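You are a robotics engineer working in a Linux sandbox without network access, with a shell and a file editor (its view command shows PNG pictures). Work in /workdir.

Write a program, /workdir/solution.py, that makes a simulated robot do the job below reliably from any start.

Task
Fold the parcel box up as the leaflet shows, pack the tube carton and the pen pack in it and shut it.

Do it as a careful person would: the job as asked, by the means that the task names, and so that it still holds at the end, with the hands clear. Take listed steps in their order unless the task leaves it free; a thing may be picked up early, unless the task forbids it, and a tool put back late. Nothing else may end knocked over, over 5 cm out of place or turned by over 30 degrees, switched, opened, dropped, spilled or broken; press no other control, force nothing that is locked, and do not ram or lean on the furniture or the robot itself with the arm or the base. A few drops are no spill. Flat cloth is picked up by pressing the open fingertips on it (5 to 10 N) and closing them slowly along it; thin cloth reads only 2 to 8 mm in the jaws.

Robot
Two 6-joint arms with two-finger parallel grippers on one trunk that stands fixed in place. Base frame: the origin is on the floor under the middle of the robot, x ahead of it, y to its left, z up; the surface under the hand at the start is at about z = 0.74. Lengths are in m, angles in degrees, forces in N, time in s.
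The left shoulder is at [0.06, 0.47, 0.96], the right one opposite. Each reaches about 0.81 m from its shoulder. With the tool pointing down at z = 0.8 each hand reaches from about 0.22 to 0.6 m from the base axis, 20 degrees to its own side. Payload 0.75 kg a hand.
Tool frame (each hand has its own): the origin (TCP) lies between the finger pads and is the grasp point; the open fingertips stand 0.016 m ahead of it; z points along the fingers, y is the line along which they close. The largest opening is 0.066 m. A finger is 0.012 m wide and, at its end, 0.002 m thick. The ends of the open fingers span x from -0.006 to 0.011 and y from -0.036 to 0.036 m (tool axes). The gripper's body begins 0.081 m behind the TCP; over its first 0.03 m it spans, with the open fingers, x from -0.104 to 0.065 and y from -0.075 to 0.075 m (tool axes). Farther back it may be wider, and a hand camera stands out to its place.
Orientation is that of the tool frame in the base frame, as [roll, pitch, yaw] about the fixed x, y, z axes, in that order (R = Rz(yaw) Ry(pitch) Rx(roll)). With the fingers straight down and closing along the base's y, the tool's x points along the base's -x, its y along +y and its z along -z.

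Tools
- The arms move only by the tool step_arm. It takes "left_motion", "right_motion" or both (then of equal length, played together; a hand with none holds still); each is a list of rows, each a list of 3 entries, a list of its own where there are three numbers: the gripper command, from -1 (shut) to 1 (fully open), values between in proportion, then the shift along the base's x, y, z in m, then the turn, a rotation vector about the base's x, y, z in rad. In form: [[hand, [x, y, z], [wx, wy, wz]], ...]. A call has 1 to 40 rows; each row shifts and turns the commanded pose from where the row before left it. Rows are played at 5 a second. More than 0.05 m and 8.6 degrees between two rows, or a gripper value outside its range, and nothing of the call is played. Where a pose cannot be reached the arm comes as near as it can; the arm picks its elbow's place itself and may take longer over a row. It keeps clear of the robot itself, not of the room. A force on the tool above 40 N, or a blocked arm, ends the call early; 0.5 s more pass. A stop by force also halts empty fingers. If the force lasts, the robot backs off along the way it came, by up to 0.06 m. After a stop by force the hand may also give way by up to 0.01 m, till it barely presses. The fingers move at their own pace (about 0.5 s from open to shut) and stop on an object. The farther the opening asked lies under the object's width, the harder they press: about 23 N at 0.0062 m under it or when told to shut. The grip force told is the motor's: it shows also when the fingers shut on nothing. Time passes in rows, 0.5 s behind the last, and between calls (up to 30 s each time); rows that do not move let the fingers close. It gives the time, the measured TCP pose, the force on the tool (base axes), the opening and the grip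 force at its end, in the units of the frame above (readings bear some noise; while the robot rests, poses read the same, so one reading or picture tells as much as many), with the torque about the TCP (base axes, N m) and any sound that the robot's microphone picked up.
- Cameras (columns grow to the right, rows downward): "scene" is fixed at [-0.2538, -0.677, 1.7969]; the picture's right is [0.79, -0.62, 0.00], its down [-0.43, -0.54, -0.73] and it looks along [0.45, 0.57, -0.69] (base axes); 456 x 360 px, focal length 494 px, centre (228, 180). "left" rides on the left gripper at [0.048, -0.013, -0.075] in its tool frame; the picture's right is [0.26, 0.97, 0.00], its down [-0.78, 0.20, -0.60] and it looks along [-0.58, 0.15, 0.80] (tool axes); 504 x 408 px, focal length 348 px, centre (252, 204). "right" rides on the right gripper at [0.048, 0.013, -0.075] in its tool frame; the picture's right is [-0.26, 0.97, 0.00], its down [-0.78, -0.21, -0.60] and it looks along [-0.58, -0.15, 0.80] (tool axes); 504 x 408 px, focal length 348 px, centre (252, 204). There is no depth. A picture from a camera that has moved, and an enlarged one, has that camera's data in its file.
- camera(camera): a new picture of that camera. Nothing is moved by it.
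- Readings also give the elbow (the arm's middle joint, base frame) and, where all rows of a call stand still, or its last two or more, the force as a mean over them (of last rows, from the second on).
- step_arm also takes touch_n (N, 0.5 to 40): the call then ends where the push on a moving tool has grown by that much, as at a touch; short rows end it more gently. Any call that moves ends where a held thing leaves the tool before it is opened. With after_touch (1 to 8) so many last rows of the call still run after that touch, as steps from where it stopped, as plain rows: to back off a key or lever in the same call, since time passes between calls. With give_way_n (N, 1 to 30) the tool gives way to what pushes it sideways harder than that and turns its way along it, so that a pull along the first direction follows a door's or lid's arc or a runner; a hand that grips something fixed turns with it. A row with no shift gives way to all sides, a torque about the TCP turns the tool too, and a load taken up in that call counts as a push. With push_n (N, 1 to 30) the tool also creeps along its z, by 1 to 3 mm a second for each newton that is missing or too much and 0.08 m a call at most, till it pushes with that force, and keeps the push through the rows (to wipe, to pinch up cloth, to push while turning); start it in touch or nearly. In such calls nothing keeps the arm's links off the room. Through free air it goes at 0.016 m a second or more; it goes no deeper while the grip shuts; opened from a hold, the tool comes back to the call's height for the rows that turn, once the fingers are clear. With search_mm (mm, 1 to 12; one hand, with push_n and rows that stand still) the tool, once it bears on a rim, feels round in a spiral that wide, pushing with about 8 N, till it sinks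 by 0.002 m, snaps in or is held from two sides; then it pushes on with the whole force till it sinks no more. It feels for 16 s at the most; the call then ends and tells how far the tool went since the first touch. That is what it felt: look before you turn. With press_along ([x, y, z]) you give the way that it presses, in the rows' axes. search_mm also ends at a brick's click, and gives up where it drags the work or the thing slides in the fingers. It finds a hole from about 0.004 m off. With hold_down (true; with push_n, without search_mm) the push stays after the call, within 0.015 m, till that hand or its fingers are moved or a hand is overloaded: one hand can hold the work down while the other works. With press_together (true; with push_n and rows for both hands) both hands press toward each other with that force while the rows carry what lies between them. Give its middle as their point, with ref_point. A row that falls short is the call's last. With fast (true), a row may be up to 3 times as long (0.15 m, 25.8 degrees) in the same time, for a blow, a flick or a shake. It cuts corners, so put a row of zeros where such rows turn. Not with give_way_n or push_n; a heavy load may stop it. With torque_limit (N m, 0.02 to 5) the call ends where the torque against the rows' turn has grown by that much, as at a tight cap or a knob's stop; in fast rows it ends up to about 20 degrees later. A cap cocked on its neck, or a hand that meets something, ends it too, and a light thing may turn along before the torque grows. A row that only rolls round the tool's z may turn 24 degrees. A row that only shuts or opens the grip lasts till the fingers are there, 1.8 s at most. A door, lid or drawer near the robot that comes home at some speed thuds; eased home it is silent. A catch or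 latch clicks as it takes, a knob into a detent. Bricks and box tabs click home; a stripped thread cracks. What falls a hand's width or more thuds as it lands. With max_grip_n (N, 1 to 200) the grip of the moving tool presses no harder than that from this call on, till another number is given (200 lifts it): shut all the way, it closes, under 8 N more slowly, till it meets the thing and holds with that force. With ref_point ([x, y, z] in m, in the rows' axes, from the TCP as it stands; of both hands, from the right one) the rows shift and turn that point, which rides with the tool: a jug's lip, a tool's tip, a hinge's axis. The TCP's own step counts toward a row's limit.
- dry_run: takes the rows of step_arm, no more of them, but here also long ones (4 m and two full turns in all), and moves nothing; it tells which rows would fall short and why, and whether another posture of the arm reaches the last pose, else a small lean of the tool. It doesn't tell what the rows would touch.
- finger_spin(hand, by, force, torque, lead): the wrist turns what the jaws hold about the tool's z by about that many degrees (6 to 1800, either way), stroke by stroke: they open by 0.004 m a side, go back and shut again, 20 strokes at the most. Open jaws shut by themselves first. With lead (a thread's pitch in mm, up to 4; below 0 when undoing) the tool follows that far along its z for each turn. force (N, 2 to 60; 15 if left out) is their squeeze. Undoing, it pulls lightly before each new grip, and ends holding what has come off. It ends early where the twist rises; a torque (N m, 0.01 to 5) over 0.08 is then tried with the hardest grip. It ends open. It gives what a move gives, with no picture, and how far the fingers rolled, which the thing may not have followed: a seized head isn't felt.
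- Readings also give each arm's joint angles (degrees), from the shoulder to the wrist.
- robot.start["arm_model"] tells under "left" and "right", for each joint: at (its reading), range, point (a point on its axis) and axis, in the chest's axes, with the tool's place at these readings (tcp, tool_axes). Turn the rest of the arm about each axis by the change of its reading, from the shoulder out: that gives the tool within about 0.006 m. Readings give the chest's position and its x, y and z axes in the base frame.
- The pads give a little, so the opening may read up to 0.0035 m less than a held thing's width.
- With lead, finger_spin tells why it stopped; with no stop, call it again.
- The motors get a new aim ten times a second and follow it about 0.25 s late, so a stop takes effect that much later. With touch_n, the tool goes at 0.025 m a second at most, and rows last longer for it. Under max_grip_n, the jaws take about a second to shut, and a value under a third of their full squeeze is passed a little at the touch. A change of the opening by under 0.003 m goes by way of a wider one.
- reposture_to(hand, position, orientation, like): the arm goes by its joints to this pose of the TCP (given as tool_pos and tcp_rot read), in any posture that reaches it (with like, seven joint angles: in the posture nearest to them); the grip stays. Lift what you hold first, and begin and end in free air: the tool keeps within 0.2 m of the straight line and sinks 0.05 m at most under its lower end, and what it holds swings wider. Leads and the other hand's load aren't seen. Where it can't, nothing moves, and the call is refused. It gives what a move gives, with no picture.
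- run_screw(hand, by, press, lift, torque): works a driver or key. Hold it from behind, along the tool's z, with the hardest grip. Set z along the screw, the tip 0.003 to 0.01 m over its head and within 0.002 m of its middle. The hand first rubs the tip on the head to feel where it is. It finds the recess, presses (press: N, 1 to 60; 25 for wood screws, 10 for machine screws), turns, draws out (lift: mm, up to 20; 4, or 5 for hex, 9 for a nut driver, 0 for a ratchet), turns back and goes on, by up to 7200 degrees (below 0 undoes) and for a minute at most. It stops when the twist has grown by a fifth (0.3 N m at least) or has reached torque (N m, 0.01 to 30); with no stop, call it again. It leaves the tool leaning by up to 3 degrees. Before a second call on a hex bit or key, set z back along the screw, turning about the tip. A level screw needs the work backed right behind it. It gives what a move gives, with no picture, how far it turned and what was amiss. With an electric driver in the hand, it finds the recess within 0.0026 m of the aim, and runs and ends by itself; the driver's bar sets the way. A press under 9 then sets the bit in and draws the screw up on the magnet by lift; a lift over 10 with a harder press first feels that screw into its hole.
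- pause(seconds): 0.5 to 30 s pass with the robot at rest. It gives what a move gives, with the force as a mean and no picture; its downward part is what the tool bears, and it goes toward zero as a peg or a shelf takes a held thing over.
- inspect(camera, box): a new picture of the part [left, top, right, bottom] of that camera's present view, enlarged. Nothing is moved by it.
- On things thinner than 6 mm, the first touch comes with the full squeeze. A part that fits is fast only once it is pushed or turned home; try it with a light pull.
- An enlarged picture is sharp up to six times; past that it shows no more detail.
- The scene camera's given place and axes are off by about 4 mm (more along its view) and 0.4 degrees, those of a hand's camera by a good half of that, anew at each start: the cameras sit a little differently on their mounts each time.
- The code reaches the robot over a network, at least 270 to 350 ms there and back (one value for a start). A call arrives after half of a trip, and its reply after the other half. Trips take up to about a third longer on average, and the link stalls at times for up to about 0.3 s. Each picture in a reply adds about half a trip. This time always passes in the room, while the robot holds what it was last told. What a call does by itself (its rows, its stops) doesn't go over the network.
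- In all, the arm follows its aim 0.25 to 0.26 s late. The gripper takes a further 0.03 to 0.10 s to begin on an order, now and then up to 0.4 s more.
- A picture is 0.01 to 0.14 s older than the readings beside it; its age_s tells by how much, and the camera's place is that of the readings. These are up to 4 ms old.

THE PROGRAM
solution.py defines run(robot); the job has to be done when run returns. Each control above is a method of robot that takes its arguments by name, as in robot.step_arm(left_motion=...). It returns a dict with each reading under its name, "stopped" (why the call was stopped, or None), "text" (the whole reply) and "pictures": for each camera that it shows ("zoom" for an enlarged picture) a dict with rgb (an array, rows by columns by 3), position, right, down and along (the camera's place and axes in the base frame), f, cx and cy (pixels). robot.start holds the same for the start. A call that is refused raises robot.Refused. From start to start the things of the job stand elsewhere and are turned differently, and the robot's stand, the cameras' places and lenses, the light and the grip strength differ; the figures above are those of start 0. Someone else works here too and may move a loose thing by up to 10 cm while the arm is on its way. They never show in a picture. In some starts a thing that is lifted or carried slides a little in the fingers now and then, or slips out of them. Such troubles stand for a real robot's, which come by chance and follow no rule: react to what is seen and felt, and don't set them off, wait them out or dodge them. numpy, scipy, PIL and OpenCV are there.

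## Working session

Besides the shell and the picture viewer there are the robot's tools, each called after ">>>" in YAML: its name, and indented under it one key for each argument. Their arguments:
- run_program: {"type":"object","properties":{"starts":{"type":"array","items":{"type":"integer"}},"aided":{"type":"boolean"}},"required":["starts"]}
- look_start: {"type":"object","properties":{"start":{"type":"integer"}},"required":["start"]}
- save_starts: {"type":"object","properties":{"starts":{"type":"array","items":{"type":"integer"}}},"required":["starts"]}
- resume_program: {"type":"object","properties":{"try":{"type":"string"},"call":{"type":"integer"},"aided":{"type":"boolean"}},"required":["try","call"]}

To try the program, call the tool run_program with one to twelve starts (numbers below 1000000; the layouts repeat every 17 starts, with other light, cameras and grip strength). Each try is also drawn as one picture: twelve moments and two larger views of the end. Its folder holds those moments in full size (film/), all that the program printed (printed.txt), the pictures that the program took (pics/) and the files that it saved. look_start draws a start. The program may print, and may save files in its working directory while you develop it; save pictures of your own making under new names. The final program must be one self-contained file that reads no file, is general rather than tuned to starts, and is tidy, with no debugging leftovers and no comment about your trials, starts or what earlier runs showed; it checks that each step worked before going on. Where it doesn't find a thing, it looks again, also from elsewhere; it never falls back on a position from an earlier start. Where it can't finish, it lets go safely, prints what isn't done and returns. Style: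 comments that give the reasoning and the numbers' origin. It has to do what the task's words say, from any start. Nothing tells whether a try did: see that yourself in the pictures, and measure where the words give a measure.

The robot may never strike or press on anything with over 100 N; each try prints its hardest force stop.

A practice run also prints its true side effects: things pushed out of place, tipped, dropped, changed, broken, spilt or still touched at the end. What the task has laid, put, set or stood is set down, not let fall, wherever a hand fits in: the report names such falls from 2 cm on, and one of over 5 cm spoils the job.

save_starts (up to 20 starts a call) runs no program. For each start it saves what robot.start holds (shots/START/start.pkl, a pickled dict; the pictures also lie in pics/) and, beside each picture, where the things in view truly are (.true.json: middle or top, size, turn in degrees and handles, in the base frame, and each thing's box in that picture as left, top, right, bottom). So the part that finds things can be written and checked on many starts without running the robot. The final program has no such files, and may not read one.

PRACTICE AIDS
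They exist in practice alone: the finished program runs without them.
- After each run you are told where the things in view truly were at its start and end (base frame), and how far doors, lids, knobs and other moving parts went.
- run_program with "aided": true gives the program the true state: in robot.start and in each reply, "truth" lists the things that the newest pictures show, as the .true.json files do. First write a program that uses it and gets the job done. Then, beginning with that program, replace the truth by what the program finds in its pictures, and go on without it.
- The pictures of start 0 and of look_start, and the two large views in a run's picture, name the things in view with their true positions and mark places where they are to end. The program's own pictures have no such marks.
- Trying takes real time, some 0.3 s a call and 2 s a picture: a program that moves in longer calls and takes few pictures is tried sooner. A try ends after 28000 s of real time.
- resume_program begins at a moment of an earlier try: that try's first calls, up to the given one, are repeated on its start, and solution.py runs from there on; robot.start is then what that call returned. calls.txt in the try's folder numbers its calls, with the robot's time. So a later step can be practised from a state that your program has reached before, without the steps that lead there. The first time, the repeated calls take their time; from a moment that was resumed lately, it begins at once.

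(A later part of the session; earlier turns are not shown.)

```bash
cd /workdir; cut -c1-210 runs/064_start1/notes.txt
```

```text
calibration 17 [0.7 0.9 0.9 1.1 0.8 1.5 1.1 1.4 0.9 1.3 1.2 1.2 1.7 1.2 0.7 1.2 1.2] [array([-0.4,  0.2, -0. ,  1.3, -0.4,  0.6]), array([ 0.3,  0. ,  0. , -0.4, -0.9,  0.1])]
edge 0.2575000000000001 [0.4 0.  1.4]
pick tube carton 0.92 [0.8 0. ]
carry tube carton 0.0528 est position: [0.0001, -0.0, 0.9601]
chest axes: [[1.0, 0.0, 0.0], [0.0, 1.0, 0.0], [0.0, 0.0, 1.0]]
pick pen pack 0.77 [1.4 0.8]
carry pen pack 0.0383 est position: [0.0001, -0.0, 0.9601]
chest axes: [[1.0, 0.0, 0.0], [0.0, 1.0, 0.0], [0.0, 0.0, 1.0]]
== 60 t=130 flat  @0.426,0.026,82 drift [ 0.   0.  -0.6] fit [-0.   0.   0.4] 335 1.0
64 on  @0.424,0.027,82 l [ 0.7 40.9  2.8] F[-3.6  4.3 15.8] w59.8
65 dragged  @0.407,0.038,84 l [-3.7 42.9  3.3] F[ 4.3 -2.8  7.1] w59.9
== 71 t=153 dragged  @0.409,0.038,85 drift [ 3.5 -1.8 -5. ] fit [-0.9  0.1 -0.3] 359 1.0
74 on  @0.407,0.039,85 l [ 0.3 40.6  3.2] F[-3.   3.  14.7] w59.8
75 dragged  @0.404,0.040,85 l [-3.3 41.6  3.3] F[ 4.2 -3.6  4.8] w60.1
== 81 t=174 dragged  @0.406,0.040,85 drift [ 0.5  0.2 -5. ] fit [-0.3 -0.2  0.1] 353 1.0
85 on  @0.404,0.041,85 l [ 1.6 40.   3.2] F[-0.3 -0.5 16.9] w59.8
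86 dragged  @0.403,0.041,85 l [-3.  40.9  3.3] F[ 2.8 -2.8  4.6] w60.3
== 92 t=196 dragged  @0.405,0.040,85 drift [-0.5  0.2 -5. ] fit [-0.8 -0.1  0.2] 349 1.0
99 pushed  @0.403,0.041,85 l [-109.9  112.7    4.7] F[-3.1 15.7  0.1] w47.1 r [-54.9 -26.    4.6] F[ -3.9 -14.3  28. ] w0.1
100 prised NFE=56 @0.403,0.041,85 l [-109.6   89.    53.8] F[-1.8  5.2  4.4] w45.3
101 rest NFE=25 @0.403,0.042,85 l [-109.7  122.2   11. ] F[ 0.9 -0.   1. ] w45.4
102 centred NFE=70 @0.403,0.042,85 l [-109.1   75.8   42. ] F[-2.   2.   0.9] w45.3
103 gripped NFE=91 @0.403,0.042,85 l [-108.7   76.8   42.4] F[-1.8  1.7  2.9] w1.6
104 pulled NS=56 NFE=92 @0.403,0.042,85 l [-65.7  77.1  38.7] F[-12.4   6.5   7.1] w1.7 r [-53.9 -26.    4.7] F[ 1.7 -0.2 24.3] w0.1
105 let go NS=25 NFE=51 @0.404,0.042,85 l [-79.7  83.2  73.1] F[ 0.2 -0.6 -2.2] w45.0
113 75 NS=80 NFE=51 @0.403,0.041,85 l [-68.1  60.   39.4] F[-6.5  1.7 -2. ] w60.5
114 upright NS=92 NFE=51 @0.403,0.041,85 l [-65.7  60.   36.2] F[-7.6  0.4  1. ] w49.0
115 straight NS=94 NFE=-31 @0.403,0.041,85 l [-93.7  85.2  38.2] F[-1.6 -3.1 -3.5] w48.5
116 straight NS=101 NFE=-5 @0.403,0.041,85 l [-60.1  65.2  37.4] F[-5.8  2.8  2.7] w48.9
118 over NS=149 NFE=-41 NBE=-39 @0.404,0.041,85 l [-49.   63.4  20. ] F[-6.5  4.2  7.7] w26.1
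119 up NS=89 NFE=-5 NBE=-19 @0.404,0.041,85 l [-92.2  57.5  74.3] F[-0.1  0.1 -1.8] w24.9
== 130 t=310 near side NS=89 NFE=-5 NBE=-19 @0.405,0.040,85 drift [ 0.8  0.1 -0.2] fit [-0.8  0.1  0.2] 630 0.98
135 on NS=89 NFE=-5 @0.403,0.041,85 l [-1.9 40.4  3.1] F[-0.2  1.5 14. ] w59.9
136 dragged NS=88 NFE=-5 @0.363,0.037,89 l [-5.5 41.   3.9] F[ 1.6 -1.9  5.8] w59.9
== 142 t=333 dragged NS=88 NFE=-5 NBE=-19 @0.365,0.036,89 drift [ 4.5  1.2 -1. ] fit [-0.3  0.2  0.2] 405 0.96
149 pushed NS=88 NFE=-5 NBE=-19 @0.364,0.037,89 l [108.1 113.2   4.7] F[-3.8 16.1  1.5] w47.1 r [ 48.2 -27.7   4.4] F[ -0.5 -10.2  24.6] w0.2
150 prised FFE=52 NS=88 NFE=-5 NBE=-19 @0.364,0.037,88 l [108.3  93.   51.1] F[-0.6  6.3  5.3] w45.4
151 rest FFE=23 NS=88 NFE=-5 NBE=-19 @0.364,0.037,88 l [105.4 124.6  10.9] F[ 0.5 -1.3  0.9] w44.9
152 centred FFE=72 NS=88 NFE=-5 NBE=-19 @0.364,0.038,88 l [103.   73.2  41.7] F[-4.   3.   0.6] w44.7
153 gripped FFE=92 NS=88 NFE=-5 NBE=-19 @0.364,0.038,88 l [104.2  76.5  42.2] F[-2.4  2.3  6.3] w2.1
154 pulled FS=48 FFE=89 NS=88 NFE=-5 NBE=-19 @0.362,0.038,89 l [69.2 78.8 37.8] F[ 6.4 -2.2  1.2] w2.0 r [ 48.9 -27.6   4.2] F[-2.4 -1.3 21.8] w0.2
155 let go FS=21 FFE=49 NS=88 NFE=-5 NBE=-19 @0.362,0.038,89 l [81.7 84.5 71.8] F[ 2.9 -2.3 -1.4] w45.3
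164 75 FS=76 FFE=49 NS=88 NFE=-5 NBE=-19 @0.362,0.038,89 l [71.8 57.2 36. ] F[ 9.2 -3.5 -0.1] w60.7
165 upright FS=93 FFE=49 NS=88 NFE=-5 NBE=-19 @0.362,0.039,90 l [67.3 56.7 33.2] F[10.2 -6.  -1. ] w49.3
166 straight FS=101 FFE=-45 NS=88 NFE=-5 NBE=-19 @0.361,0.040,90 l [98.1 76.1 32.9] F[1.  2.  1.9] w48.1
167 straight FS=95 FFE=-6 NS=88 NFE=-5 NBE=-19 @0.361,0.040,90 l [66.8 58.6 32.6] F[2.7 2.4 0.4] w48.6
169 over FS=139 FFE=-12 FBE=-9 NS=88 NFE=-5 NBE=-19 @0.361,0.040,-270 l [53.7 55.8 25. ] F[ 7.3 -3.   2.2] w26.3
170 up FS=82 FFE=-5 NS=88 NFE=-5 NBE=-19 @0.361,0.040,-270 l [97.3 59.4 73.2] F[ 1.1 -0.5 -2. ] w25.4
== 181 t=449 far side FS=82 FFE=-5 NS=88 NFE=-5 NBE=-19 @0.363,0.040,90 drift [-1.7  3.8  0.8] fit [-0.4 -0.1  0.2] 591 0.96
188 near front ear FS=82 FFE=-5 NS=93 NFE=144 @0.362,0.042,-270 l [-67.1  45.6  22.1] F[0.5 4.1 2.3] w2.1
189 near front ear FS=82 FFE=-5 NS=89 NFE=83 @0.362,0.042,-270 l [-51.4  78.1  67.5] F[-0.4  0.  -2.7] w29.9
194 far front ear FS=88 FFE=143 NS=89 NFE=83 @0.361,0.043,-269 l [70.9 47.3 23.8] F[-4.4  4.8 -0.6] w2.3
195 far front ear FS=83 FFE=82 NS=89 NFE=83 @0.361,0.043,-269 l [56.2 78.5 71.3] F[ 0.1  0.1 -1.7] w30.6
== 206 t=527 front ears FS=82 FFE=82 NS=89 NFE=83 NBE=-19 @0.363,0.042,91 drift [0.4 2.1 0.8] fit [-1.   0.6  0. ] 583 0.97
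213 near back ear FS=82 FFE=82 NS=87 NFE=83 @0.361,0.043,-269 r [-69.2 -47.1  25.4] F[2.4 1.8 0.2] w2.9
214 near back ear FS=82 FFE=82 NS=89 NFE=83 NBE=nan @0.361,0.043,-269 r [-54.6 -82.8  66.9] F[-0.6  0.1 -2.7] w30.1
220 far back ear FS=84 FFE=82 FBE=141 NS=89 NFE=83 NBE=nan @0.360,0.042,-270 r [ 74.1 -48.2  27.7] F[-2.7 -0.6  1.4] w3.3
221 far back ear FS=83 FFE=82 FBE=81 NS=89 NFE=83 NBE=nan @0.360,0.042,-270 r [ 65.5 -79.5  70.3] F[ 0.3  0.3 -1.4] w29.7
== 232 t=606 back ears FS=83 FFE=82 FBE=81 NS=89 NFE=83 NBE=82 @0.362,0.041,90 drift [ 0.  -1.6 -1. ] fit [-0.4  0.1  0.5] 541 0.96
236 there FS=83 FFE=82 FBE=81 NS=89 NFE=83 NBE=82 @0.360,0.042,-270 r [-91.7  -2.2  23.2] F[ 1.7  4.8 -1.8] w49.5 l [-35.5 174.4  35.5] F[1.2 0.5 1.7] w65.8
237 lifted FS=83 FFE=82 FBE=81 NS=80 NFE=83 NBE=82 @0.359,0.042,-270 r [-89.9  -1.9  58.2] F[ 0.9  0.8 -3.4] w2.1 l [-35.1 174.6  34.8] F[-0.  -0.6  1.1] w65.8
239 down FW=3 WT=2 FS=83 FFE=82 FBE=81 NS=86 NFE=83 NBE=82 @0.358,0.044,-270 r [-89.5  -3.1  61.5] F[ 0.6  0.1 -1.9] w39.7 l [-36.6 133.1  31.3] F[-0.7  1.8  2.4] w65.8
== 244 t=632 propped FW=3 WT=2 FS=83 FFE=82 FBE=81 NS=86 NFE=83 NBE=82 @0.360,0.042,90 drift [-1.6  0.9 -0.5] fit [0.1 0.5 0. ] 125 0.53
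249 held WT=11 IW=9 FS=82 FFE=82 FBE=81 NS=86 NFE=83 NBE=82 @0.358,0.041,-269 r [  4.8 114.9   4.9] F[-3.5 -4.9 18.6] w0.2 l [-33.1 136.3  30.5] F[-0.4  0.6 -1.1] w65.9
250 roll 75 WT=68 IW=12 FS=82 FFE=82 FBE=81 NS=86 NFE=83 NBE=82 @0.358,0.041,-269 l [-35.9 116.2  63.8] F[ 0.7  4.3 -3.9] w65.9
254 rest WT=33 FS=82 FFE=82 FBE=81 NS=86 NFE=83 NBE=82 @0.358,0.041,-269 l [  7.  195.9  22.8] F[ 1.1  0.6 -0.2] w0.0
255 roll 110 WT=103 IW=9 FS=82 FFE=82 FBE=81 NS=86 NFE=83 NBE=82 @0.359,0.041,-269 l [ -1.4 115.1  38.1] F[-0.7  2.3  4.2] w0.0 r [  4.  115.3   4.8] F[-2.3 -4.1 20. ] w0.2
256 rest WT=53 FS=82 FFE=82 FBE=81 NS=86 NFE=83 NBE=82 @0.359,0.041,-269 l [  2.1 187.7  28.1] F[ 2.1 -0.6 -2.3] w0.0
== 265 t=680 hook WT=53 FS=82 FFE=82 FBE=81 NS=86 NFE=83 NBE=82 @0.360,0.039,91 drift [-0.1 -3.5  1. ] fit [ 0.1 -0.5  0. ] 167 0.97
269 gripped FW=43 WT=48 FS=82 FFE=82 FBE=81 NS=86 NFE=83 NBE=82 @0.357,0.040,-269 l [  1.7 114.4  57.5] F[-1.2  3.  -4.3] w1.8
270 let go FW=18 WT=53 FS=82 FFE=82 FBE=81 NS=86 NFE=83 NBE=82 @0.357,0.040,-269 l [  2.1 142.5  87.5] F[-0.6 -0.3 -2.4] w31.9
273 hooked FW=39 WT=103 IW=7 FS=82 FFE=85 FBE=81 NS=86 NFE=83 NBE=82 @0.357,0.040,-269 l [ 1.4 99.3 31.8] F[-0.3  4.2  3.4] w47.8 r [  1.7 -13.    4.9] F[ 0.1  0.5 16. ] w0.2
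274 47/100 O[107.   18.1] FW=38 WT=104 IW=8 FS=83 FFE=86 FBE=81 NS=86 NFE=83 NBE=82 @0.357,0.040,-269 l [ 0.3 93.7 35.3] F[-0.1  3.2  0.3] w42.0
275 56/88 O[104.2  21.4] FW=45 WT=98 IW=7 FS=83 FFE=83 FBE=81 NS=86 NFE=83 NBE=82 @0.357,0.040,-269 l [ 0.  90.6 38.8] F[ 1.1  3.6 -5.7] w42.6
276 66/76 O[98.9 26. ] FW=59 WT=86 IW=5 FS=82 FFE=83 FBE=81 NS=85 NFE=85 NBE=82 @0.357,0.040,-269 l [ 0.4 85.3 43.4] F[-0.1  3.2 -4.9] w42.6
277 78/70 O[90.8 28.4] FW=76 WT=73 IW=3 FS=81 FFE=88 FBE=81 NS=85 NFE=88 NBE=82 @0.357,0.040,-269 l [ 1.  74.8 46.4] F[-1.5  4.7 -0.6] w46.5
278 79/85 O[89.6 29.6] FW=82 WT=79 IW=5 FS=84 FFE=97 FBE=81 NS=86 NFE=91 NBE=82 @0.357,0.040,-269 l [ 1.2 69.9 43.4] F[0.4 1.5 1.1] w46.0
279 80/100 O[91.9 29.4] FW=81 WT=94 IW=10 FS=90 FFE=94 FBE=81 NS=90 NFE=89 NBE=82 @0.357,0.040,-269 l [ 1.5 71.1 37.1] F[-0.6  2.2  8. ] w42.0
280 87/98 O[90.9 31.2] FW=81 WT=92 IW=15 FS=91 FFE=95 FBE=81 NS=90 NFE=90 NBE=82 @0.357,0.040,-269 l [ 2.3 69.5 37.1] F[-1.9  3.6  8.8] w41.9
281 88/112 O[87.5 30.9] FW=84 WT=87 IW=31 FS=92 FFE=95 FBE=81 NS=91 NFE=92 NBE=82 @0.357,0.040,-269 l [ 2.6 67.4 33.4] F[-2.7  2.8 11.8] w37.9
STOPPED 283 stopped in row 2 (left hand): the held thing left the tool; the commanded pose is now the 
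284 89/125 O[86.4 22.9] FW=88 WT=97 IW=38 FS=90 FFE=90 FBE=81 NS=91 NFE=90 NBE=82 @0.357,0.041,-269 l [ 2.3 67.5 23.1] F[-2.8  4.7  5.2] w33.4
285 90/140 O[83.9 20.4] FW=88 WT=98 IW=53 FS=90 FFE=90 FBE=81 NS=91 NFE=90 NBE=82 @0.357,0.038,-269 l [ 3.7 71.6 19.5] F[-2.   3.4  5.4] w26.1
286 90/155 O[81.9 20. ] FW=89 WT=97 IW=61 FS=90 FFE=90 FBE=81 NS=91 NFE=90 NBE=82 @0.357,0.037,-269 l [ 3.5 72.8 18.9] F[-3.1  4.8  8.2] w21.8
287 90/168 O[79.5 19.6] FW=90 WT=70 IW=101 FS=88 FFE=90 FBE=81 NS=90 NFE=90 NBE=82 @0.357,0.035,-270 l [ 2.7 76.5 19. ] F[ 0.7 -2.2  3.2] w13.7
288 90/180 O[78.7 19. ] FW=90 WT=72 IW=108 FS=88 FFE=90 FBE=81 NS=88 NFE=90 NBE=82 @0.357,0.034,-270 l [ 2.9 79.  18.6] F[ 1.1 -2.5  0.6] w9.0
289 pinched FW=90 WT=72 IW=108 FS=88 FFE=90 FBE=81 NS=88 NFE=90 NBE=82 @0.357,0.036,-270 l [ 3.  78.3 18.5] F[ 2.9 -3.8  2.5] w8.7
SOUND 292  1.0, 0.0], [-0.0005, 0.0, 1.0]] heard: click, click
293 let go FW=89 WT=80 IW=99 FS=89 FFE=90 FBE=81 NS=89 NFE=90 NBE=82 @0.357,0.039,-270 l [ 3.  77.4 67. ] F[ 0.9 -0.4 -1.8] w30.0
== 303 t=762 locked FW=89 WT=80 IW=99 FS=89 FFE=90 FBE=81 NS=89 NFE=90 NBE=82 @0.359,0.038,90 drift [-1.1 -0.5 -1. ] fit [-0.7 -0.1  0. ] 539 0.98
307 slid FW=90 WT=80 IW=100 FS=89 FFE=nan FBE=81 NS=89 NFE=nan NBE=82 @0.396,0.160,-270 l [ 2.  79.2 24.5] F[ 1.9 -2.5  0. ] w8.3
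310 tilted FW=90 WT=80 IW=100 FS=89 FFE=nan FBE=81 NS=89 NFE=nan NBE=82 @0.396,0.161,-270 l [ 1.8 80.1 25.9] F[ 2.7 -1.   0.5] w8.3 r [   3.4 -315.8   35.5] F[-2.9 -1.7  1.7] w65.8
315 held FW=89 WT=80 IW=99 BW=2 LID=2 FS=89 FFE=nan FBE=81 NS=89 NFE=nan NBE=82 @0.398,0.162,-269 l [  1.6 -39.6   3.3] F[-1.5  0.5 17.9] w0.2 r [   0.1 -278.3   34. ] F[-1.  -0.9  0.6] w65.8
316 bent FW=89 WT=80 IW=99 BW=27 LID=15 FS=88 FFE=nan FBE=81 NS=89 NFE=nan NBE=82 @0.398,0.162,-269 l [  1.6 -39.6   3.3] F[-1.5  1.9 17.7] w0.2 r [   1.6 -221.7  156.4] F[ 0.5 -0.5 -1.8] w65.9
318 rest FW=89 WT=80 IW=99 BW=8 FS=89 FFE=nan FBE=81 NS=89 NFE=nan NBE=82 @0.399,0.162,-269 l [  2.  -40.5  19.4] F[ 1.5 -1.6 -1. ] w0.2 r [  -6.8 -318.1   44.4] F[ 1.8  0.2 -2.8] w65.8
== 328 t=822 back bent FW=89 WT=80 IW=99 BW=8 FS=89 FFE=90 FBE=81 NS=89 NFE=90 NBE=82 @0.401,0.161,91 drift [0.5 1.2 1. ] fit [-0.9  0.5 -0.2] 508 0.95
334 flat FW=89 WT=80 IW=99 BW=7 FS=89 FFE=nan FBE=81 NS=89 NFE=nan NBE=82 NW=13 @0.401,0.164,90 l [ -20.9 -205.9    3.9] F[-0.   0.6 20.3] w0.0 r [-123.2 -230.7   30. ] F[-0.6 -1.6 -3. ] w66.2
335 85 FW=89 WT=80 IW=99 BW=6 FS=89 FFE=nan FBE=81 NS=89 NFE=nan NBE=82 NW=43 @0.406,0.170,-269 l [ -20.6 -206.5    3.8] F[ 1.1  1.3 20.5] w0.0 r [-113.7 -231.2   43.7] F[-11.   -4.6  -4. ] w66.2
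336 shut FW=90 WT=80 IW=99 BW=6 FS=89 FFE=nan FBE=81 NS=89 NFE=nan NBE=82 NW=19 @0.406,0.170,-269 l [ -20.6 -206.6    3.8] F[-0.1  3.9 22. ] w0.0 r [-144.  -250.9   19.1] F[0.8 0.8 2. ] w0.1
337 120 FW=90 WT=80 IW=99 BW=6 FS=89 FFE=nan FBE=81 NS=89 NFE=nan NBE=82 NW=37 @0.410,0.173,-269 l [ -19.3 -206.4    3.5] F[ 3.2  2.2 20.4] w0.0 r [-119.9 -250.    20.7] F[-19.   -9.9  10.2] w0.1
339 over FW=90 WT=80 IW=99 BW=6 FS=89 FFE=nan FBE=81 NS=89 NFE=nan NBE=82 NW=9 @0.415,0.177,-269 l [ -17.6 -206.2    3.7] F[ 3.8  3.7 21.7] w0.0 r [-124.8 -251.3    3.8] F[-19.   -7.6   5.5] w0.1
341 up FW=90 WT=80 IW=99 BW=5 FS=89 FFE=nan FBE=81 NS=89 NFE=nan NBE=82 NW=18 @0.412,0.172,90 l [ -32.9 -209.6   28.4] F[ 2.4 -1.9 -2.3] w0.0 r [-120.1 -325.4   72.2] F[ 1.7  1.4 -3. ] w0.1
== 351 t=882 near wing FW=90 WT=80 IW=99 BW=5 FS=89 FFE=90 FBE=81 NS=89 NFE=90 NBE=82 NW=18 @0.414,0.171,90 drift [13.9  9.5 -0.8] fit [-0.4  0.7  0. ] 569 0.95
356 flat FW=nan WT=80 IW=99 BW=6 FS=89 FFE=nan FBE=81 FaW=21 NS=89 NFE=nan NBE=82 NW=18 @0.410,0.175,-270 l [  21.4 -207.4    3.6] F[ 0.4  0.4 22. ] w0.0 r [ 122.2 -230.8   29. ] F[-1.6 -1.  -3.1] w66.1
357 85 FW=nan WT=80 IW=99 BW=6 FS=89 FFE=nan FBE=81 FaW=49 NS=89 NFE=nan NBE=82 NW=18 @0.412,0.173,89 l [  19.3 -207.9    3.7] F[-1.4 -0.1 23.4] w0.0 r [ 110.1 -236.    38. ] F[13.6 -0.1 -6.2] w66.1
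358 shut FW=nan WT=80 IW=99 BW=6 FS=89 FFE=nan FBE=81 FaW=22 NS=89 NFE=nan NBE=82 NW=18 @0.412,0.173,89 l [  19.7 -207.6    3.6] F[-0.9  0.2 24. ] w0.0 r [ 139.6 -240.3   18.5] F[ 0.4 -0.5  0.8] w0.0
359 120 FW=nan WT=80 IW=99 BW=6 FS=89 FFE=nan FBE=81 FaW=119 NS=89 NFE=nan NBE=82 NW=18 @0.412,0.173,89 l [  19.6 -207.6    3.6] F[-1.1  0.9 22.8] w0.0 r [  87.8 -245.6   20.8] F[7.1 0.3 1.9] w0.0
361 over FW=89 WT=80 IW=99 BW=6 FS=89 FFE=nan FBE=81 FaW=172 NS=89 NFE=nan NBE=82 NW=18 @0.412,0.173,89 l [  19.7 -207.7    3.6] F[-0.4  1.1 22.4] w0.0 r [  61.7 -242.3    9.5] F[3.  0.4 0.4] w0.0
363 up FW=89 WT=80 IW=99 BW=6 FS=89 FFE=nan FBE=81 FaW=102 NS=89 NFE=nan NBE=82 NW=18 @0.412,0.173,89 l [  24.3 -203.7   26.6] F[ 3.9 -3.5 -2.9] w0.0 r [ 115.  -314.    68.1] F[ 3.4  2.5 -2.2] w0.0
== 373 t=942 far wing FW=89 WT=80 IW=99 BW=6 FS=89 FFE=90 FBE=81 FaW=102 NS=89 NFE=90 NBE=82 NW=18 @0.414,0.172,89 drift [ 0.4  0.3 -1. ] fit [-0.7  0.5 -0.2] 536 0.93
378 flat FW=89 WT=80 IW=99 BW=6 FL=18 FS=89 FFE=nan FBE=81 FaW=102 NS=89 NFE=nan NBE=82 NW=18 @0.412,0.173,88 l [   5.  -206.4    3.6] F[-2.3  3.1 26.2] w0.0 r [   4.  -283.3   31.9] F[-2.  -1.5 -2.5] w66.0
379 85 FW=89 WT=80 IW=99 BW=6 FL=60 FS=89 FFE=nan FBE=81 FaW=102 NS=89 NFE=nan NBE=82 NW=18 @0.412,0.173,89 l [   1.4 -206.3    3.6] F[-2.6  5.3 24.2] w0.0 r [   1.1 -268.6   44.6] F[ 0.2 -8.7 -2.5] w66.0
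380 shut FW=89 WT=80 IW=99 BW=6 FL=29 FS=89 FFE=nan FBE=81 FaW=102 NS=89 NFE=nan NBE=82 NW=18 @0.412,0.173,89 l [   1.4 -206.4    3.6] F[-2.3  3.8 25. ] w0.0 r [  -2.4 -327.5   18.8] F[ 0.3 -0.2  1.2] w0.0
381 120 FW=89 WT=80 IW=99 BW=6 FL=127 FS=89 FFE=nan FBE=81 FaW=102 NS=89 NFE=nan NBE=82 NW=18 @0.412,0.173,89 l [   1.5 -206.4    3.6] F[-2.3  3.9 24.6] w0.0 r [   1.1 -266.9   19.4] F[-0.7 -4.   6.4] w0.0
381 over FW=89 WT=80 IW=99 BW=6 FL=127 FS=89 FFE=nan FBE=81 FaW=102 NS=89 NFE=nan NBE=82 NW=18 @0.412,0.173,89 l [   1.5 -206.4    3.6] F[-2.3  3.9 24.6] w0.0 r [   1.1 -266.9   19.4] F[-0.7 -4.   6.4] w0.0
383 up FW=89 WT=80 IW=99 BW=6 FL=64 FS=89 FFE=nan FBE=81 FaW=102 NS=89 NFE=nan NBE=82 NW=18 @0.412,0.174,88 l [   1.5 -202.4   24.9] F[ 3.4 -3.3 -3. ] w0.0 r [   4.6 -317.2   68.8] F[ 2.3  1.3 -1.6] w0.0
== 393 t=992 flap FW=89 WT=80 IW=99 BW=6 FL=64 FS=89 FFE=90 FBE=81 FaW=102 NS=89 NFE=90 NBE=82 NW=18 @0.414,0.173,88 drift [ 0.7  0.5 -0.8] fit [-0.   0.2  0.4] 520 0.95
398 slid FW=90 WT=81 IW=100 BW=6 FL=64 FS=89 FFE=90 FBE=81 FaW=102 NS=89 NFE=nan NBE=82 NW=nan @0.392,0.042,90 l [ 0.5 77.9 23.7] F[-2.1  2.9  3.1] w8.3
== 409 t=1025 slid FW=89 WT=80 IW=99 BW=6 FL=64 FS=89 FFE=90 FBE=81 FaW=102 NS=89 NFE=90 NBE=82 NW=18 @0.394,0.040,90 drift [3.5 0.2 0. ] fit [-0.4  0.1 -0.1] 589 0.97
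413 steady FW=89 WT=80 IW=99 BW=6 FL=64 FS=89 FFE=nan FBE=81 FaW=102 NS=89 NFE=nan NBE=82 NW=18 @0.394,0.039,90 l [-91.5  27.8  34.2] F[-0.6  1.1  7.6] w1.8
416 back up FW=89 WT=80 IW=99 BW=91 LID=24 FL=64 FS=89 FFE=nan FBE=90 FaW=101 NS=89 NFE=nan NBE=90 NW=18 @0.395,0.040,-270 r [  1.8 -11.1 182.7] F[-2.  -3.8  0.6] w66.1 l [-92.   26.9  34.2] F[ 0.8 -0.1  6.3] w
417 rest FW=89 WT=80 IW=99 BW=39 LID=8 FL=64 FS=89 FFE=nan FBE=84 FaW=101 NS=89 NFE=nan NBE=84 NW=18 @0.395,0.040,-270 r [  -1.8 -259.1  182.2] F[ 3.1  1.6 -0.7] w66.1 l [-92.1  26.9  34.2] F[ 0.1 -0.4  6.6] w1
== 428 t=1078 back up FW=89 WT=80 IW=99 BW=38 LID=8 FL=64 FS=89 FFE=90 FBE=84 FaW=101 NS=89 NFE=90 NBE=84 NW=18 @0.397,0.039,90 drift [ 3.4 -1.1  0.1] fit [-0.6 -0.1  0.3] 624 0.93
pick pen pack 0.87 [ 5.2 -1.6]
pick pen pack 0.86 [0.8 0. ]
carry pen pack 0.0377 st position: [-0.0001, 0.0003, 0.96]
chest axes: [[1.0, 0.0, 0.0], [0.0, 1.0, 0.0], [0.0, 0.0, 1.0]]
pick tube carton 0.82 [3.8 0. ]
pick tube carton 0.79 [ 0.  -0.8]
carry tube carton 0.0531 st position: [-0.0001, 0.0003, 0.96]
chest axes: [[1.0, 0.0, 0.0], [0.0, 1.0, 0.0], [0.0, 0.0, 1.0]]
== 469 t=1175 packed FW=89 WT=80 IW=99 BW=38 LID=8 FL=64 FS=89 FFE=90 FBE=84 FaW=101 NS=89 NFE=90 NBE=84 NW=18 @0.397,0.039,90 drift [ 0.6  0.1 -0.3] fit [-0.5 -0.   0.3] 597 0.91
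472 steady FW=89 WT=80 IW=99 BW=38 LID=8 FL=64 FS=89 FFE=nan FBE=84 FaW=101 NS=89 NFE=nan NBE=84 NW=18 @0.394,0.040,89 l [-91.8  26.1  33.7] F[ 2.2 -1.5 10.1] w1.8
475 46 FW=89 WT=80 IW=99 BW=91 LID=48 FL=64 FS=89 FFE=nan FBE=90 FaW=101 NS=89 NFE=nan NBE=90 NW=18 @0.394,0.040,89 r [  6.1 -11.9 108.4] F[-2.3 -3.4  1.6] w0.4 l [-91.8  26.2  33.6] F[ 0.9  0.6 11.1] w1.7
477 66 FW=89 WT=80 IW=99 BW=90 LID=66 FL=64 FS=89 FFE=nan FBE=90 FaW=101 NS=89 NFE=nan NBE=90 NW=18 @0.394,0.041,89 r [ 5.9  2.2 85.8] F[-1.8 -2.5  2.7] w0.4
480 taken FW=89 WT=80 IW=99 BW=90 LID=69 FL=66 FS=89 FFE=nan FBE=90 FaW=101 NS=89 NFE=nan NBE=90 NW=15 @0.394,0.041,89 r [ 4.3  4.2 85.6] F[-1.4 -1.7  0.8] w0.4 l [ 1.  60.5 95.7] F[-2.3  1.8  0.9] w37.8
484 behind FW=89 WT=80 IW=99 BW=90 LID=69 FL=66 FS=89 FFE=nan FBE=90 FaW=101 NS=89 NFE=nan NBE=90 NW=15 @0.395,0.041,89 r [   5.  -100.2   38.3] F[ 2.3  1.8 -2.7] w0.4 l [ 0.4 59.9 95.8] F[-2.2  0.3  0.1] w37.8
485 backstop FW=89 WT=80 IW=99 BW=90 LID=69 FL=66 FS=89 FFE=nan FBE=90 FaW=101 NS=89 NFE=nan NBE=90 NW=15 @0.395,0.041,89 r [  5.8 -87.9  39.4] F[-1.2 -2.   1.5] w0.4 l [ 0.5 59.9 95.8] F[-1.6  0.5  1.7] w37.8
486 flap in FW=89 WT=80 IW=99 BW=90 LID=71 FL=109 FS=89 FFE=nan FBE=90 FaW=101 NS=89 NFE=nan NBE=90 NW=14 @0.395,0.038,89 r [  4.  -83.2  38.7] F[-0.3 -4.   0.8] w0.4 l [ 1.1 46.4 84.2] F[-2.6  5.4  1.8] w38.2
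492 insist [-0.   4.2  0. ] [ 0.  -0.8 -0.6] FW=89 WT=80 IW=99 BW=90 LID=70 FL=112 FS=89 FFE=nan FBE=90 FaW=101 NS=89 NFE=nan NBE=90 NW=14 @0.396,0.038,89 r [  3.6 -82.6  38.2] F[-0.4 -2.8  0. ] w0.4 l [ 0.6 45
493 lid 76 FW=89 WT=80 IW=98 BW=90 LID=74 FL=103 FS=89 FFE=nan FBE=90 FaW=101 NS=89 NFE=nan NBE=90 NW=9 @0.395,0.039,89 r [  4.2 -83.   38.3] F[-0.4 -3.6 -1. ] w0.4 l [ 0.7 50.5 72.6] F[0.8 2.1 3.5] w38.4
494 lid 80 FW=89 WT=80 IW=98 BW=90 LID=80 FL=102 FS=89 FFE=nan FBE=90 FaW=101 NS=89 NFE=nan NBE=90 NW=2 @0.395,0.039,89 r [  4.1 -82.6  38.2] F[-0.2 -3.7  0.2] w0.4 l [ 1.1 52.2 60.5] F[0.4 0.6 3.9] w38.0
495 eased FW=89 WT=80 IW=98 BW=90 LID=79 FL=95 FS=89 FFE=nan FBE=90 FaW=101 NS=89 NFE=nan NBE=90 NW=2 @0.394,0.042,89 r [  5.6 -86.5  37.7] F[0.  0.  0.1] w0.4 l [-0.  56.3 62.8] F[ 2.4 -2.8 -1.7] w37.9
496 free FW=89 WT=80 IW=98 BW=70 LID=51 FL=76 FS=89 FFE=nan FBE=88 FaW=101 NS=89 NFE=nan NBE=88 NW=10 @0.395,0.050,89 r [  6.9 -96.7  37.5] F[ 1.3 -1.1  0.5] w0.4 l [-0.6 45.9 97.8] F[-2.8  1.5  0.6] w0.0
497 home FW=89 WT=80 IW=98 BW=61 LID=46 FL=65 FS=89 FFE=nan FBE=87 FaW=101 NS=89 NFE=nan NBE=87 NW=10 @0.395,0.056,89 r [   6.8 -102.9   37.2] F[-0.1 -0.4  0.6] w0.4 l [-6.2 41.5 40.8] F[-1.7  1.4  0.7] w0.0
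498 top off FW=89 WT=80 IW=98 BW=61 LID=46 FL=65 FS=89 FFE=nan FBE=87 FaW=101 NS=89 NFE=nan NBE=87 NW=10 @0.395,0.056,89 r [   6.7 -102.9   37.1] F[ 0.2 -0.4  1. ] w0.4 l [-1.5 38.4 86.4] F[ 0.5  0.8 -1.7] w0.0
499 back off FW=89 WT=80 IW=98 BW=51 LID=45 FL=65 FS=89 FFE=nan FBE=86 FaW=101 NS=89 NFE=nan NBE=86 NW=10 @0.395,0.056,89 r [   2.3 -141.2   49.6] F[ 1.6  2.7 -2.5] w0.4 l [-1.7 38.  87.4] F[ 0.3 -0.4 -1.6] w0.
== 509 t=1275 shut FW=89 WT=80 IW=98 BW=51 LID=45 FL=65 FS=89 FFE=90 FBE=86 FaW=101 NS=89 NFE=90 NBE=86 NW=10 @0.397,0.055,89 drift [ 0.5 16.  -1.3] fit [-0.2  0.1  0.3] 354 0.94
```

```bash
cd /workdir && for k in 4 15; do echo "--- $k"; cut -c1-210 runs/064_start$k/notes.txt | grep -v '^ '; done; for k in 10 13 16; do echo "--- $k"; grep -E '^==|calib|edge|pick|carry|SOUND|STOP' runs/064_start$k/notes.txt | cut -c1-200; done
```

```text
--- 4
calibration 17 [0.7 0.6 0.7 0.9 1.  0.9 1.  0.5 1.2 0.8 0.6 0.5 0.9 0.5 0.9 0.7 0.5] [array([ 0. ,  0.2, -0.3, -0.4, -0.4,  2.9]), array([-0.8,  0.1, -0.2,  1.6,  0.3, -0.1])]
edge 0.17250000000000004 [0.4 0.1 1. ]
pick pen pack 0.61 [-0.6  0. ]
carry pen pack 0.038  position: [0.0001, -0.0001, 0.9601]
chest axes: [[1.0, 0.0, 0.0], [0.0, 1.0, 0.0], [0.0, 0.0, 1.0]]
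== 52 t=114 flat  @0.371,0.095,57 drift [ 0.  0. -0.] fit [-0.4  0.3  0. ] 306 1.0
56 on  @0.370,0.096,57 l [ 2.4 40.   3.5] F[-1.4  0.2 10.7] w60.2
57 dragged  @0.391,0.047,57 l [-9.3 31.9  3.7] F[-3.9  1.6 14. ] w59.4
== 63 t=137 dragged  @0.393,0.046,57 drift [-12.1   5.7 -33. ] fit [0.  0.3 0.2] 312 1.0
67 on  @0.392,0.047,57 l [ 1.5 39.7  3.3] F[ 1.7 -0.7 17.8] w60.0
68 dragged  @0.392,0.044,58 l [-12.   34.8   3.9] F[-3.4  0.9  9.6] w59.8
== 74 t=159 dragged  @0.394,0.042,58 drift [-11.1   1.7 -32. ] fit [-0.2  0.5 -0.4] 319 1.0
78 on  @0.393,0.043,58 l [ 1.2 40.9  3.7] F[-2.3  1.2 15. ] w59.9
79 dragged  @0.393,0.043,58 l [-14.   35.7   4.1] F[-1.7  1.   5.8] w59.8
== 85 t=181 dragged  @0.395,0.041,58 drift [-10.1   0.7 -32. ] fit [-0.1  0.5 -0.4] 319 1.0
Traceback (most recent call last):
<run_path>.Trouble: right hand out of reach, approached as far as the arm can: row 36 (row 36: joint 6 at its end (1 is at the shoulder); short by 0.022 m and 1.0 degrees)

--- 15
calibration 16 [0.3 0.5 0.7 0.6 0.5 1.  0.6 1.  1.  1.  0.6 1.2 1.1 0.9 1.2 0.8] [array([-0.5,  0.2, -0.3,  1.1, -1.7,  2.2]), array([-1.2, -0.2,  0.3,  2.8, -1.3,  4.6])]
edge 0.17500000000000004 [ 0.4 -0.1 -1. ]
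pick tube carton 0.76 [-0.8  0.8]
carry tube carton 0.0528 chest position: [-0.0, 0.0001, 0.96]
chest axes: [[1.0, 0.0, 0.0], [0.0, 1.0, 0.0], [0.0, 0.0, 1.0]]
pick pen pack 0.77 [1.6 1.4]
carry pen pack 0.0383 chest position: [-0.0, 0.0001, 0.96]
chest axes: [[1.0, 0.0, 0.0], [0.0, 1.0, 0.0], [0.0, 0.0, 1.0]]
== 61 t=132 flat  @0.415,-0.076,-60 drift [ 0.   0.  -0.2] fit [-0.8 -0.2  0.2] 309 1.0
66 on  @0.410,-0.077,-60 r [ 4.3 39.3  3.2] F[-3.7  1.  13.1] w59.7
67 dragged  @0.404,-0.051,-61 r [-10.7  35.7   3.6] F[-7.   5.2 15.4] w59.2
== 73 t=155 dragged  @0.409,-0.049,-61 drift [ 3.7 -9.4 29. ] fit [-0.4 -0.4 -0.6] 324 0.99
78 on  @0.404,-0.050,-61 r [ 4.8 41.8  3.2] F[ 0.8  0.2 15.1] w60.2
79 dragged  @0.395,-0.047,-64 r [-4.5 39.2  3.4] F[ 3.2 -0.4  8.7] w59.9
== 85 t=178 dragged  @0.400,-0.046,-64 drift [-5.3 -6.4 26. ] fit [-0.8 -0.3  0.2] 319 1.0
89 on  @0.395,-0.047,-64 r [ 5.2 40.3  3.2] F[ 0.4 -0.4 16.5] w60.2
90 dragged  @0.388,-0.046,-65 r [-2.2 39.1  3.3] F[ 2.5 -1.4  7.7] w60.0
== 96 t=200 dragged  @0.393,-0.045,-65 drift [-12.3  -5.4  25. ] fit [ 0.1 -0.5 -0.2] 322 1.0
Traceback (most recent call last):
<run_path>.Trouble: left hand out of reach, approached as far as the arm can: row 25 (row 25: the arm can't take that pose from this posture; short by 0.006 m and 1.0 degrees)

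--- 10
calibration 16 [0.9 0.8 0.4 0.7 0.6 1.1 0.4 1.2 1.5 0.9 0.7 0.9 1.1 1.1 1.  1. ] [array([ 0. ,  0. , -0.1, -0.7,  0.2, -0.2]), array([ 0.3, -0. ,  0.3, -1.6,  0.4,  1.2])]
edge 0.17000000000000004 [0.3 0.1 1.5]
pick pen pack 0.61 [0.6 0. ]
pick pen pack 0.69 [2.2 2.2]
carry pen pack 0.0384 chest position: [-0.0001, 0.0, 0.96]
== 62 t=137 flat  @0.286,0.128,88 drift [0.  0.  0.3] fit [-0.1  0.2 -0.3] 274 0.92
== 74 t=164 dragged  @0.392,0.050,84 drift [-12.8   9.8  -6. ] fit [-0.1 -0.6 -0.3] 327 1.0
== 86 t=188 dragged  @0.401,0.043,84 drift [-3.8  2.8 -6. ] fit [-0.9 -0.8 -0.2] 328 1.0
== 96 t=209 dragged  @0.402,0.041,84 drift [-2.8  0.8 -6. ] fit [-1.1 -0.3  0. ] 328 1.0
== 133 t=320 near side NS=88 NFE=-5 NBE=-16 @0.402,0.042,84 drift [ 1.1  1.3 -0. ] fit [-0.2 -0.9 -0.1] 607 0.99
== 145 t=344 dragged NS=88 NFE=-5 NBE=-16 @0.365,0.038,89 drift [ 5.2  2.8 -1. ] fit [-0.7 -0.4 -0.5] 390 1.0
== 182 t=455 far side FS=81 FFE=-6 NS=88 NFE=-5 NBE=-15 @0.361,0.042,91 drift [-3.3  4.4  2.5] fit [-0.3 -1.1 -0.1] 585 0.99
== 206 t=530 front ears FS=81 FFE=83 NS=88 NFE=83 NBE=-15 @0.359,0.043,92 drift [-1.7  2.1  1.1] fit [-0.6 -1.3 -0.3] 576 0.99
== 231 t=607 back ears FS=81 FFE=82 FBE=82 NS=88 NFE=83 NBE=82 @0.357,0.040,91 drift [-1.4 -1.7 -0.7] fit [-0.7 -0.5 -0.1] 592 0.99
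== 243 t=632 propped FW=2 BW=2 LID=2 FS=81 FFE=82 FBE=82 NS=86 NFE=83 NBE=82 @0.355,0.046,91 drift [-1.3  6.5  0.1] fit [-0.4  0.1 -0.3] 106 0.41
== 259 t=673 hook WT=51 FS=81 FFE=82 FBE=82 NS=86 NFE=83 NBE=82 @0.356,0.043,91 drift [ 1.4 -3.1  0.3] fit [-0.8 -0.4 -0.1] 160 0.94
STOPPED 278 stopped in row 1 (left hand): the held thing left the tool; the commanded pose is now the 
STOPPED 279 stopped in row 2 (left hand): the held thing left the tool; the commanded pose is now the 
== 298 t=754 locked FW=90 WT=76 IW=102 FS=88 FFE=90 FBE=82 NS=90 NFE=90 NBE=82 @0.356,0.043,90 drift [ 0.8  0.4 -0.9] fit [-0.5 -1.6 -0.3] 598 1.0
== 324 t=813 back bent FW=90 WT=79 IW=100 BW=8 FS=89 FFE=90 FBE=82 NS=89 NFE=90 NBE=82 @0.401,0.160,90 drift [ 1.2 -0.2  0. ] fit [-0.1 -1.3  0.3] 600 0.99
== 345 t=870 near wing FW=90 WT=79 IW=100 BW=6 FS=89 FFE=90 FBE=82 NS=89 NFE=90 NBE=82 NW=77 @0.414,0.163,88 drift [13.1  4.3 -2.3] fit [ 0.2 -1.4  0.4] 618 0.99
--- 13
calibration 17 [0.6 0.7 0.8 0.5 0.6 0.7 0.8 0.6 0.7 0.7 0.8 0.4 1.6 0.6 0.8 1.  1.6] [array([ 0.2,  0. , -0.1, -1.3, -1.3,  0.7]), array([-0.7,  0. , -0.2,  1.2,  0.2,  4.4])]
edge 0.2575000000000001 [0.4 0.1 1.4]
pick tube carton 0.83 [-1.6 -0.8]
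carry tube carton 0.0529 st position: [0.0001, -0.0001, 0.96]
pick pen pack 0.78 [0.  0.8]
carry pen pack 0.0381 st position: [0.0001, -0.0001, 0.96]
== 58 t=120 flat  @0.418,0.090,80 drift [ 0.  0. -0.] fit [-0.1 -0.2  0. ] 322 0.99
== 71 t=145 dragged  @0.407,0.046,83 drift [ 2.   6.3 -7. ] fit [ 0.3 -0.1 -0.7] 346 0.99
== 82 t=166 dragged  @0.403,0.044,83 drift [-2.   4.3 -7. ] fit [ 0.3 -0.   0.1] 334 0.98
== 95 t=190 dragged  @0.404,0.041,85 drift [-1.   1.3 -5. ] fit [-0.3 -0.3 -0.5] 355 1.0
== 130 t=297 near side NS=87 NFE=-5 NBE=-13 @0.406,0.041,84 drift [ 2.3  0.3 -0.5] fit [-0.3 -0.1 -0.2] 582 0.99
== 142 t=320 dragged NS=87 NFE=-5 NBE=-13 @0.363,0.039,88 drift [ 3.   4.3 -2. ] fit [ 0.2 -0.3  0.1] 353 0.98
== 178 t=428 far side FS=82 FFE=-8 NS=87 NFE=-5 NBE=-13 @0.361,0.043,90 drift [-2.2  4.3  1.9] fit [-0.6 -0.4 -0.3] 546 0.99
== 204 t=506 front ears FS=82 FFE=83 NS=88 NFE=83 NBE=-13 @0.359,0.043,90 drift [-1.4  0.4  0.3] fit [-0.  -0.1  0.1] 543 0.96
== 228 t=580 back ears FS=82 FFE=83 FBE=82 NS=88 NFE=83 NBE=82 @0.359,0.041,91 drift [ 0.  -1.9  0.9] fit [-0.4 -0.1 -0.6] 547 0.97
== 240 t=604 propped FW=3 BW=2 LID=2 FS=82 FFE=83 FBE=82 NS=86 NFE=83 NBE=82 @0.358,0.045,91 drift [-0.6  4.1  0.6] fit [-0.6 -0.  -0.2] 68 0.32
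== 258 t=646 hook WT=53 FS=82 FFE=83 FBE=82 NS=86 NFE=83 NBE=82 @0.358,0.043,91 drift [ 0.6 -2.   0.2] fit [ 0.2 -0.6 -0.4] 163 0.95
STOPPED 277 stopped in row 2 (left hand): the held thing left the tool; the commanded pose is now the 
SOUND 285  1.0, 0.0], [-0.0006, 0.0, 1.0]] heard: click, click
== 296 t=727 locked FW=89 WT=80 IW=99 FS=89 FFE=90 FBE=82 NS=89 NFE=90 NBE=81 @0.358,0.042,90 drift [-0.2 -0.4 -0.6] fit [-0.3 -0.4 -0.3] 550 0.99
== 319 t=781 back bent FW=89 WT=80 IW=99 BW=8 FS=89 FFE=90 FBE=82 NS=89 NFE=90 NBE=81 @0.401,0.159,91 drift [ 1.  -0.7  1. ] fit [ 0.  -0.2 -0.2] 499 0.99
== 342 t=840 near wing FW=89 WT=80 IW=99 BW=5 FS=89 FFE=90 FBE=82 NS=89 NFE=90 NBE=81 NW=11 @0.417,0.166,90 drift [16.   7.2 -0.8] fit [-0.2 -0.5 -0.6] 509 0.96
== 364 t=898 far wing FW=89 WT=80 IW=98 BW=6 FS=89 FFE=90 FBE=82 FaW=102 NS=89 NFE=90 NBE=81 NW=11 @0.416,0.166,90 drift [-0.8  0.5  0.6] fit [-0.3 -0.1 -0.6] 516 0.98
== 384 t=946 flap FW=89 WT=80 IW=98 BW=6 FL=66 FS=89 FFE=90 FBE=82 FaW=102 NS=89 NFE=90 NBE=81 NW=11 @0.416,0.166,89 drift [ 0.3  0.1 -0.4] fit [ 0.5 -0.6  0.1] 552 0.98
== 398 t=975 slid FW=89 WT=80 IW=98 BW=6 FL=66 FS=89 FFE=90 FBE=82 FaW=102 NS=89 NFE=90 NBE=81 NW=11 @0.392,0.042,90 drift [2.  2.3 0. ] fit [ 0.1 -1.2 -0.2] 541 0.95
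== 418 t=1028 back up FW=89 WT=80 IW=98 BW=38 LID=8 FL=66 FS=89 FFE=90 FBE=84 FaW=102 NS=89 NFE=90 NBE=84 NW=11 @0.390,0.040,89 drift [-2.1 -0.8 -0.8] fit [ 0.1 -1.3  0. ] 593 0.95
pick pen pack 0.86 [ 4.4 -2.2]
carry pen pack 0.038 t position: [0.0002, 0.0001, 0.9599]
pick tube carton 0.92 [-0.8  0. ]
pick tube carton 0.84 [0. 0.]
carry tube carton 0.053 t position: [0.0002, 0.0001, 0.9599]
== 461 t=1131 packed FW=89 WT=80 IW=98 BW=38 LID=8 FL=66 FS=89 FFE=90 FBE=84 FaW=102 NS=89 NFE=90 NBE=84 NW=11 @0.390,0.040,89 drift [-0.1  1.3 -0. ] fit [ 0.2 -1.3 -0. ] 564 0.95
== 494 t=1219 shut FW=89 WT=80 IW=98 BW=51 LID=45 FL=67 FS=89 FFE=90 FBE=86 FaW=102 NS=89 NFE=90 NBE=86 NW=8 @0.392,0.055,89 drift [ 1.8 16.3  0. ] fit [-0.1 -0.6 -0.4] 429 0.97
--- 16
calibration 17 [0.6 0.4 0.9 0.5 0.5 0.6 1.2 0.6 0.9 1.1 0.9 0.2 0.8 0.8 0.8 0.8 0.9] [array([ 0. ,  0. , -0. ,  0.7,  0.5,  1. ]), array([ 1. , -0.1,  0. , -1.5, -1. , -4.2])]
edge 0.20500000000000007 [ 0.4 -0.1 -1.7]
pick tube carton 0.85 [-0.8  0. ]
carry tube carton 0.0531 chest position: [-0.0001, 0.0, 0.96]
== 50 t=104 flat  @0.445,-0.093,-96 drift [ 0.   0.  -0.3] fit [-0.  -0.2  0.3] 333 1.0
== 61 t=127 dragged  @0.411,-0.047,-96 drift [ 5.6 -6.6 -6. ] fit [-0.6 -0.9  0.1] 342 1.0
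== 73 t=151 dragged  @0.412,-0.047,-96 drift [ 6.6 -6.6 -6. ] fit [-0.9 -0.3  0.3] 340 1.0
== 85 t=174 dragged  @0.411,-0.044,-95 drift [ 5.6 -3.6 -5. ] fit [-0.8 -0.5  0.3] 329 0.99
== 123 t=285 near side NS=88 NFE=-5 NBE=-17 @0.413,-0.046,-95 drift [ 2.8 -1.5 -0.3] fit [-0.9 -0.3  0.6] 598 0.99
== 136 t=309 dragged NS=88 NFE=-5 NBE=-17 @0.365,-0.037,-97 drift [ 4.6 -1.6 -7. ] fit [-1.1 -0.8  0.3] 360 0.98
== 148 t=333 dragged NS=88 NFE=-5 NBE=-17 @0.365,-0.036,-97 drift [ 4.6 -0.6 -7. ] fit [-0.3 -0.7  0.5] 369 0.98
== 161 t=358 dragged NS=88 NFE=-5 NBE=-17 @0.366,-0.035,-96 drift [ 5.6  0.4 -6. ] fit [-0.8 -0.7 -0.2] 357 0.97
== 197 t=467 far side FS=83 FFE=-8 NS=88 NFE=-5 NBE=-17 @0.363,-0.040,-98 drift [-2.2 -4.3 -1.8] fit [-0.3 -0.4 -0.1] 597 0.99
== 222 t=544 front ears FS=83 FFE=83 NS=88 NFE=83 NBE=-16 @0.362,-0.041,-99 drift [-0.7 -0.6 -0.9] fit [-0.4 -0.8  0.3] 573 0.99
== 247 t=620 back ears FS=83 FFE=83 FBE=82 NS=89 NFE=83 NBE=83 @0.363,-0.040,-99 drift [ 1.4  1.8 -0.3] fit [-0.9 -0.2  0.2] 555 0.99
== 259 t=645 propped FW=3 WT=2 FS=83 FFE=83 FBE=82 NS=88 NFE=83 NBE=83 @0.361,-0.040,-99 drift [-1.1  0.2 -0.2] fit [-0.3  0.   0. ] 100 0.44
== 277 t=688 hook WT=53 FS=83 FFE=83 FBE=82 NS=88 NFE=83 NBE=83 @0.361,-0.039,-99 drift [ 0.3  1.  -0. ] fit [-0.4 -0.1 -0.1] 151 0.99
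SOUND 302 0.0001], [-0.0003, 0.0001, 1.0]] heard: click, click
== 313 t=766 locked FW=90 WT=79 IW=100 FS=89 FFE=90 FBE=82 NS=90 NFE=90 NBE=82 @0.360,-0.040,-98 drift [-0.6 -0.9  1.1] fit [-1.1 -0.2  0. ] 589 1.0
== 338 t=824 back bent FW=90 WT=80 IW=99 BW=8 FS=89 FFE=90 FBE=82 NS=89 NFE=90 NBE=83 @0.402,-0.160,-91 drift [ 1.6  0.4 -1. ] fit [0.  0.  0.1] 622 0.99
== 361 t=884 near wing FW=90 WT=80 IW=99 BW=7 FS=89 FFE=90 FBE=82 NS=89 NFE=90 NBE=83 NW=78 @0.414,-0.165,-89 drift [12.  -5.   1.9] fit [-0.3 -0.1 -0.2] 595 0.99
== 383 t=942 far wing FW=90 WT=80 IW=99 BW=7 FS=89 FFE=90 FBE=82 FaW=102 NS=89 NFE=90 NBE=83 NW=78 @0.412,-0.166,-90 drift [-1.7 -0.9 -0.8] fit [-0.3  0.1  0.5] 592 0.99
== 404 t=993 flap FW=90 WT=80 IW=99 BW=7 FL=68 FS=89 FFE=90 FBE=82 FaW=102 NS=89 NFE=90 NBE=83 NW=78 @0.413,-0.166,-89 drift [ 1.3 -0.1  0.5] fit [-0.4 -0.1 -0.1] 575 0.98
== 419 t=1023 slid FW=89 WT=80 IW=99 BW=7 FL=68 FS=89 FFE=90 FBE=82 FaW=102 NS=89 NFE=90 NBE=82 NW=78 @0.395,-0.043,-90 drift [ 4.6 -2.6  0. ] fit [-1.1  0.3  0.2] 572 0.99
== 437 t=1074 back up FW=90 WT=80 IW=99 BW=39 LID=7 FL=68 FS=89 FFE=90 FBE=84 FaW=102 NS=89 NFE=90 NBE=85 NW=78 @0.391,-0.047,-91 drift [-2.9 -4.3 -1.2] fit [-0.9  0.2  0.6] 571 0.97
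pick tube carton 0.92 [2.2 0.8]
carry tube carton 0.0529 chest position: [-0.0001, 0.0, 0.96]
pick pen pack 0.85 [1.4 0. ]
carry pen pack 0.0379 chest position: [-0.0001, 0.0, 0.96]
== 473 t=1164 packed FW=90 WT=80 IW=99 BW=39 LID=7 FL=68 FS=89 FFE=90 FBE=84 FaW=102 NS=89 NFE=90 NBE=85 NW=78 @0.391,-0.047,-91 drift [ 0.9 -0.2 -0.6] fit [-0.8  0.   0.6] 566 0.97
```

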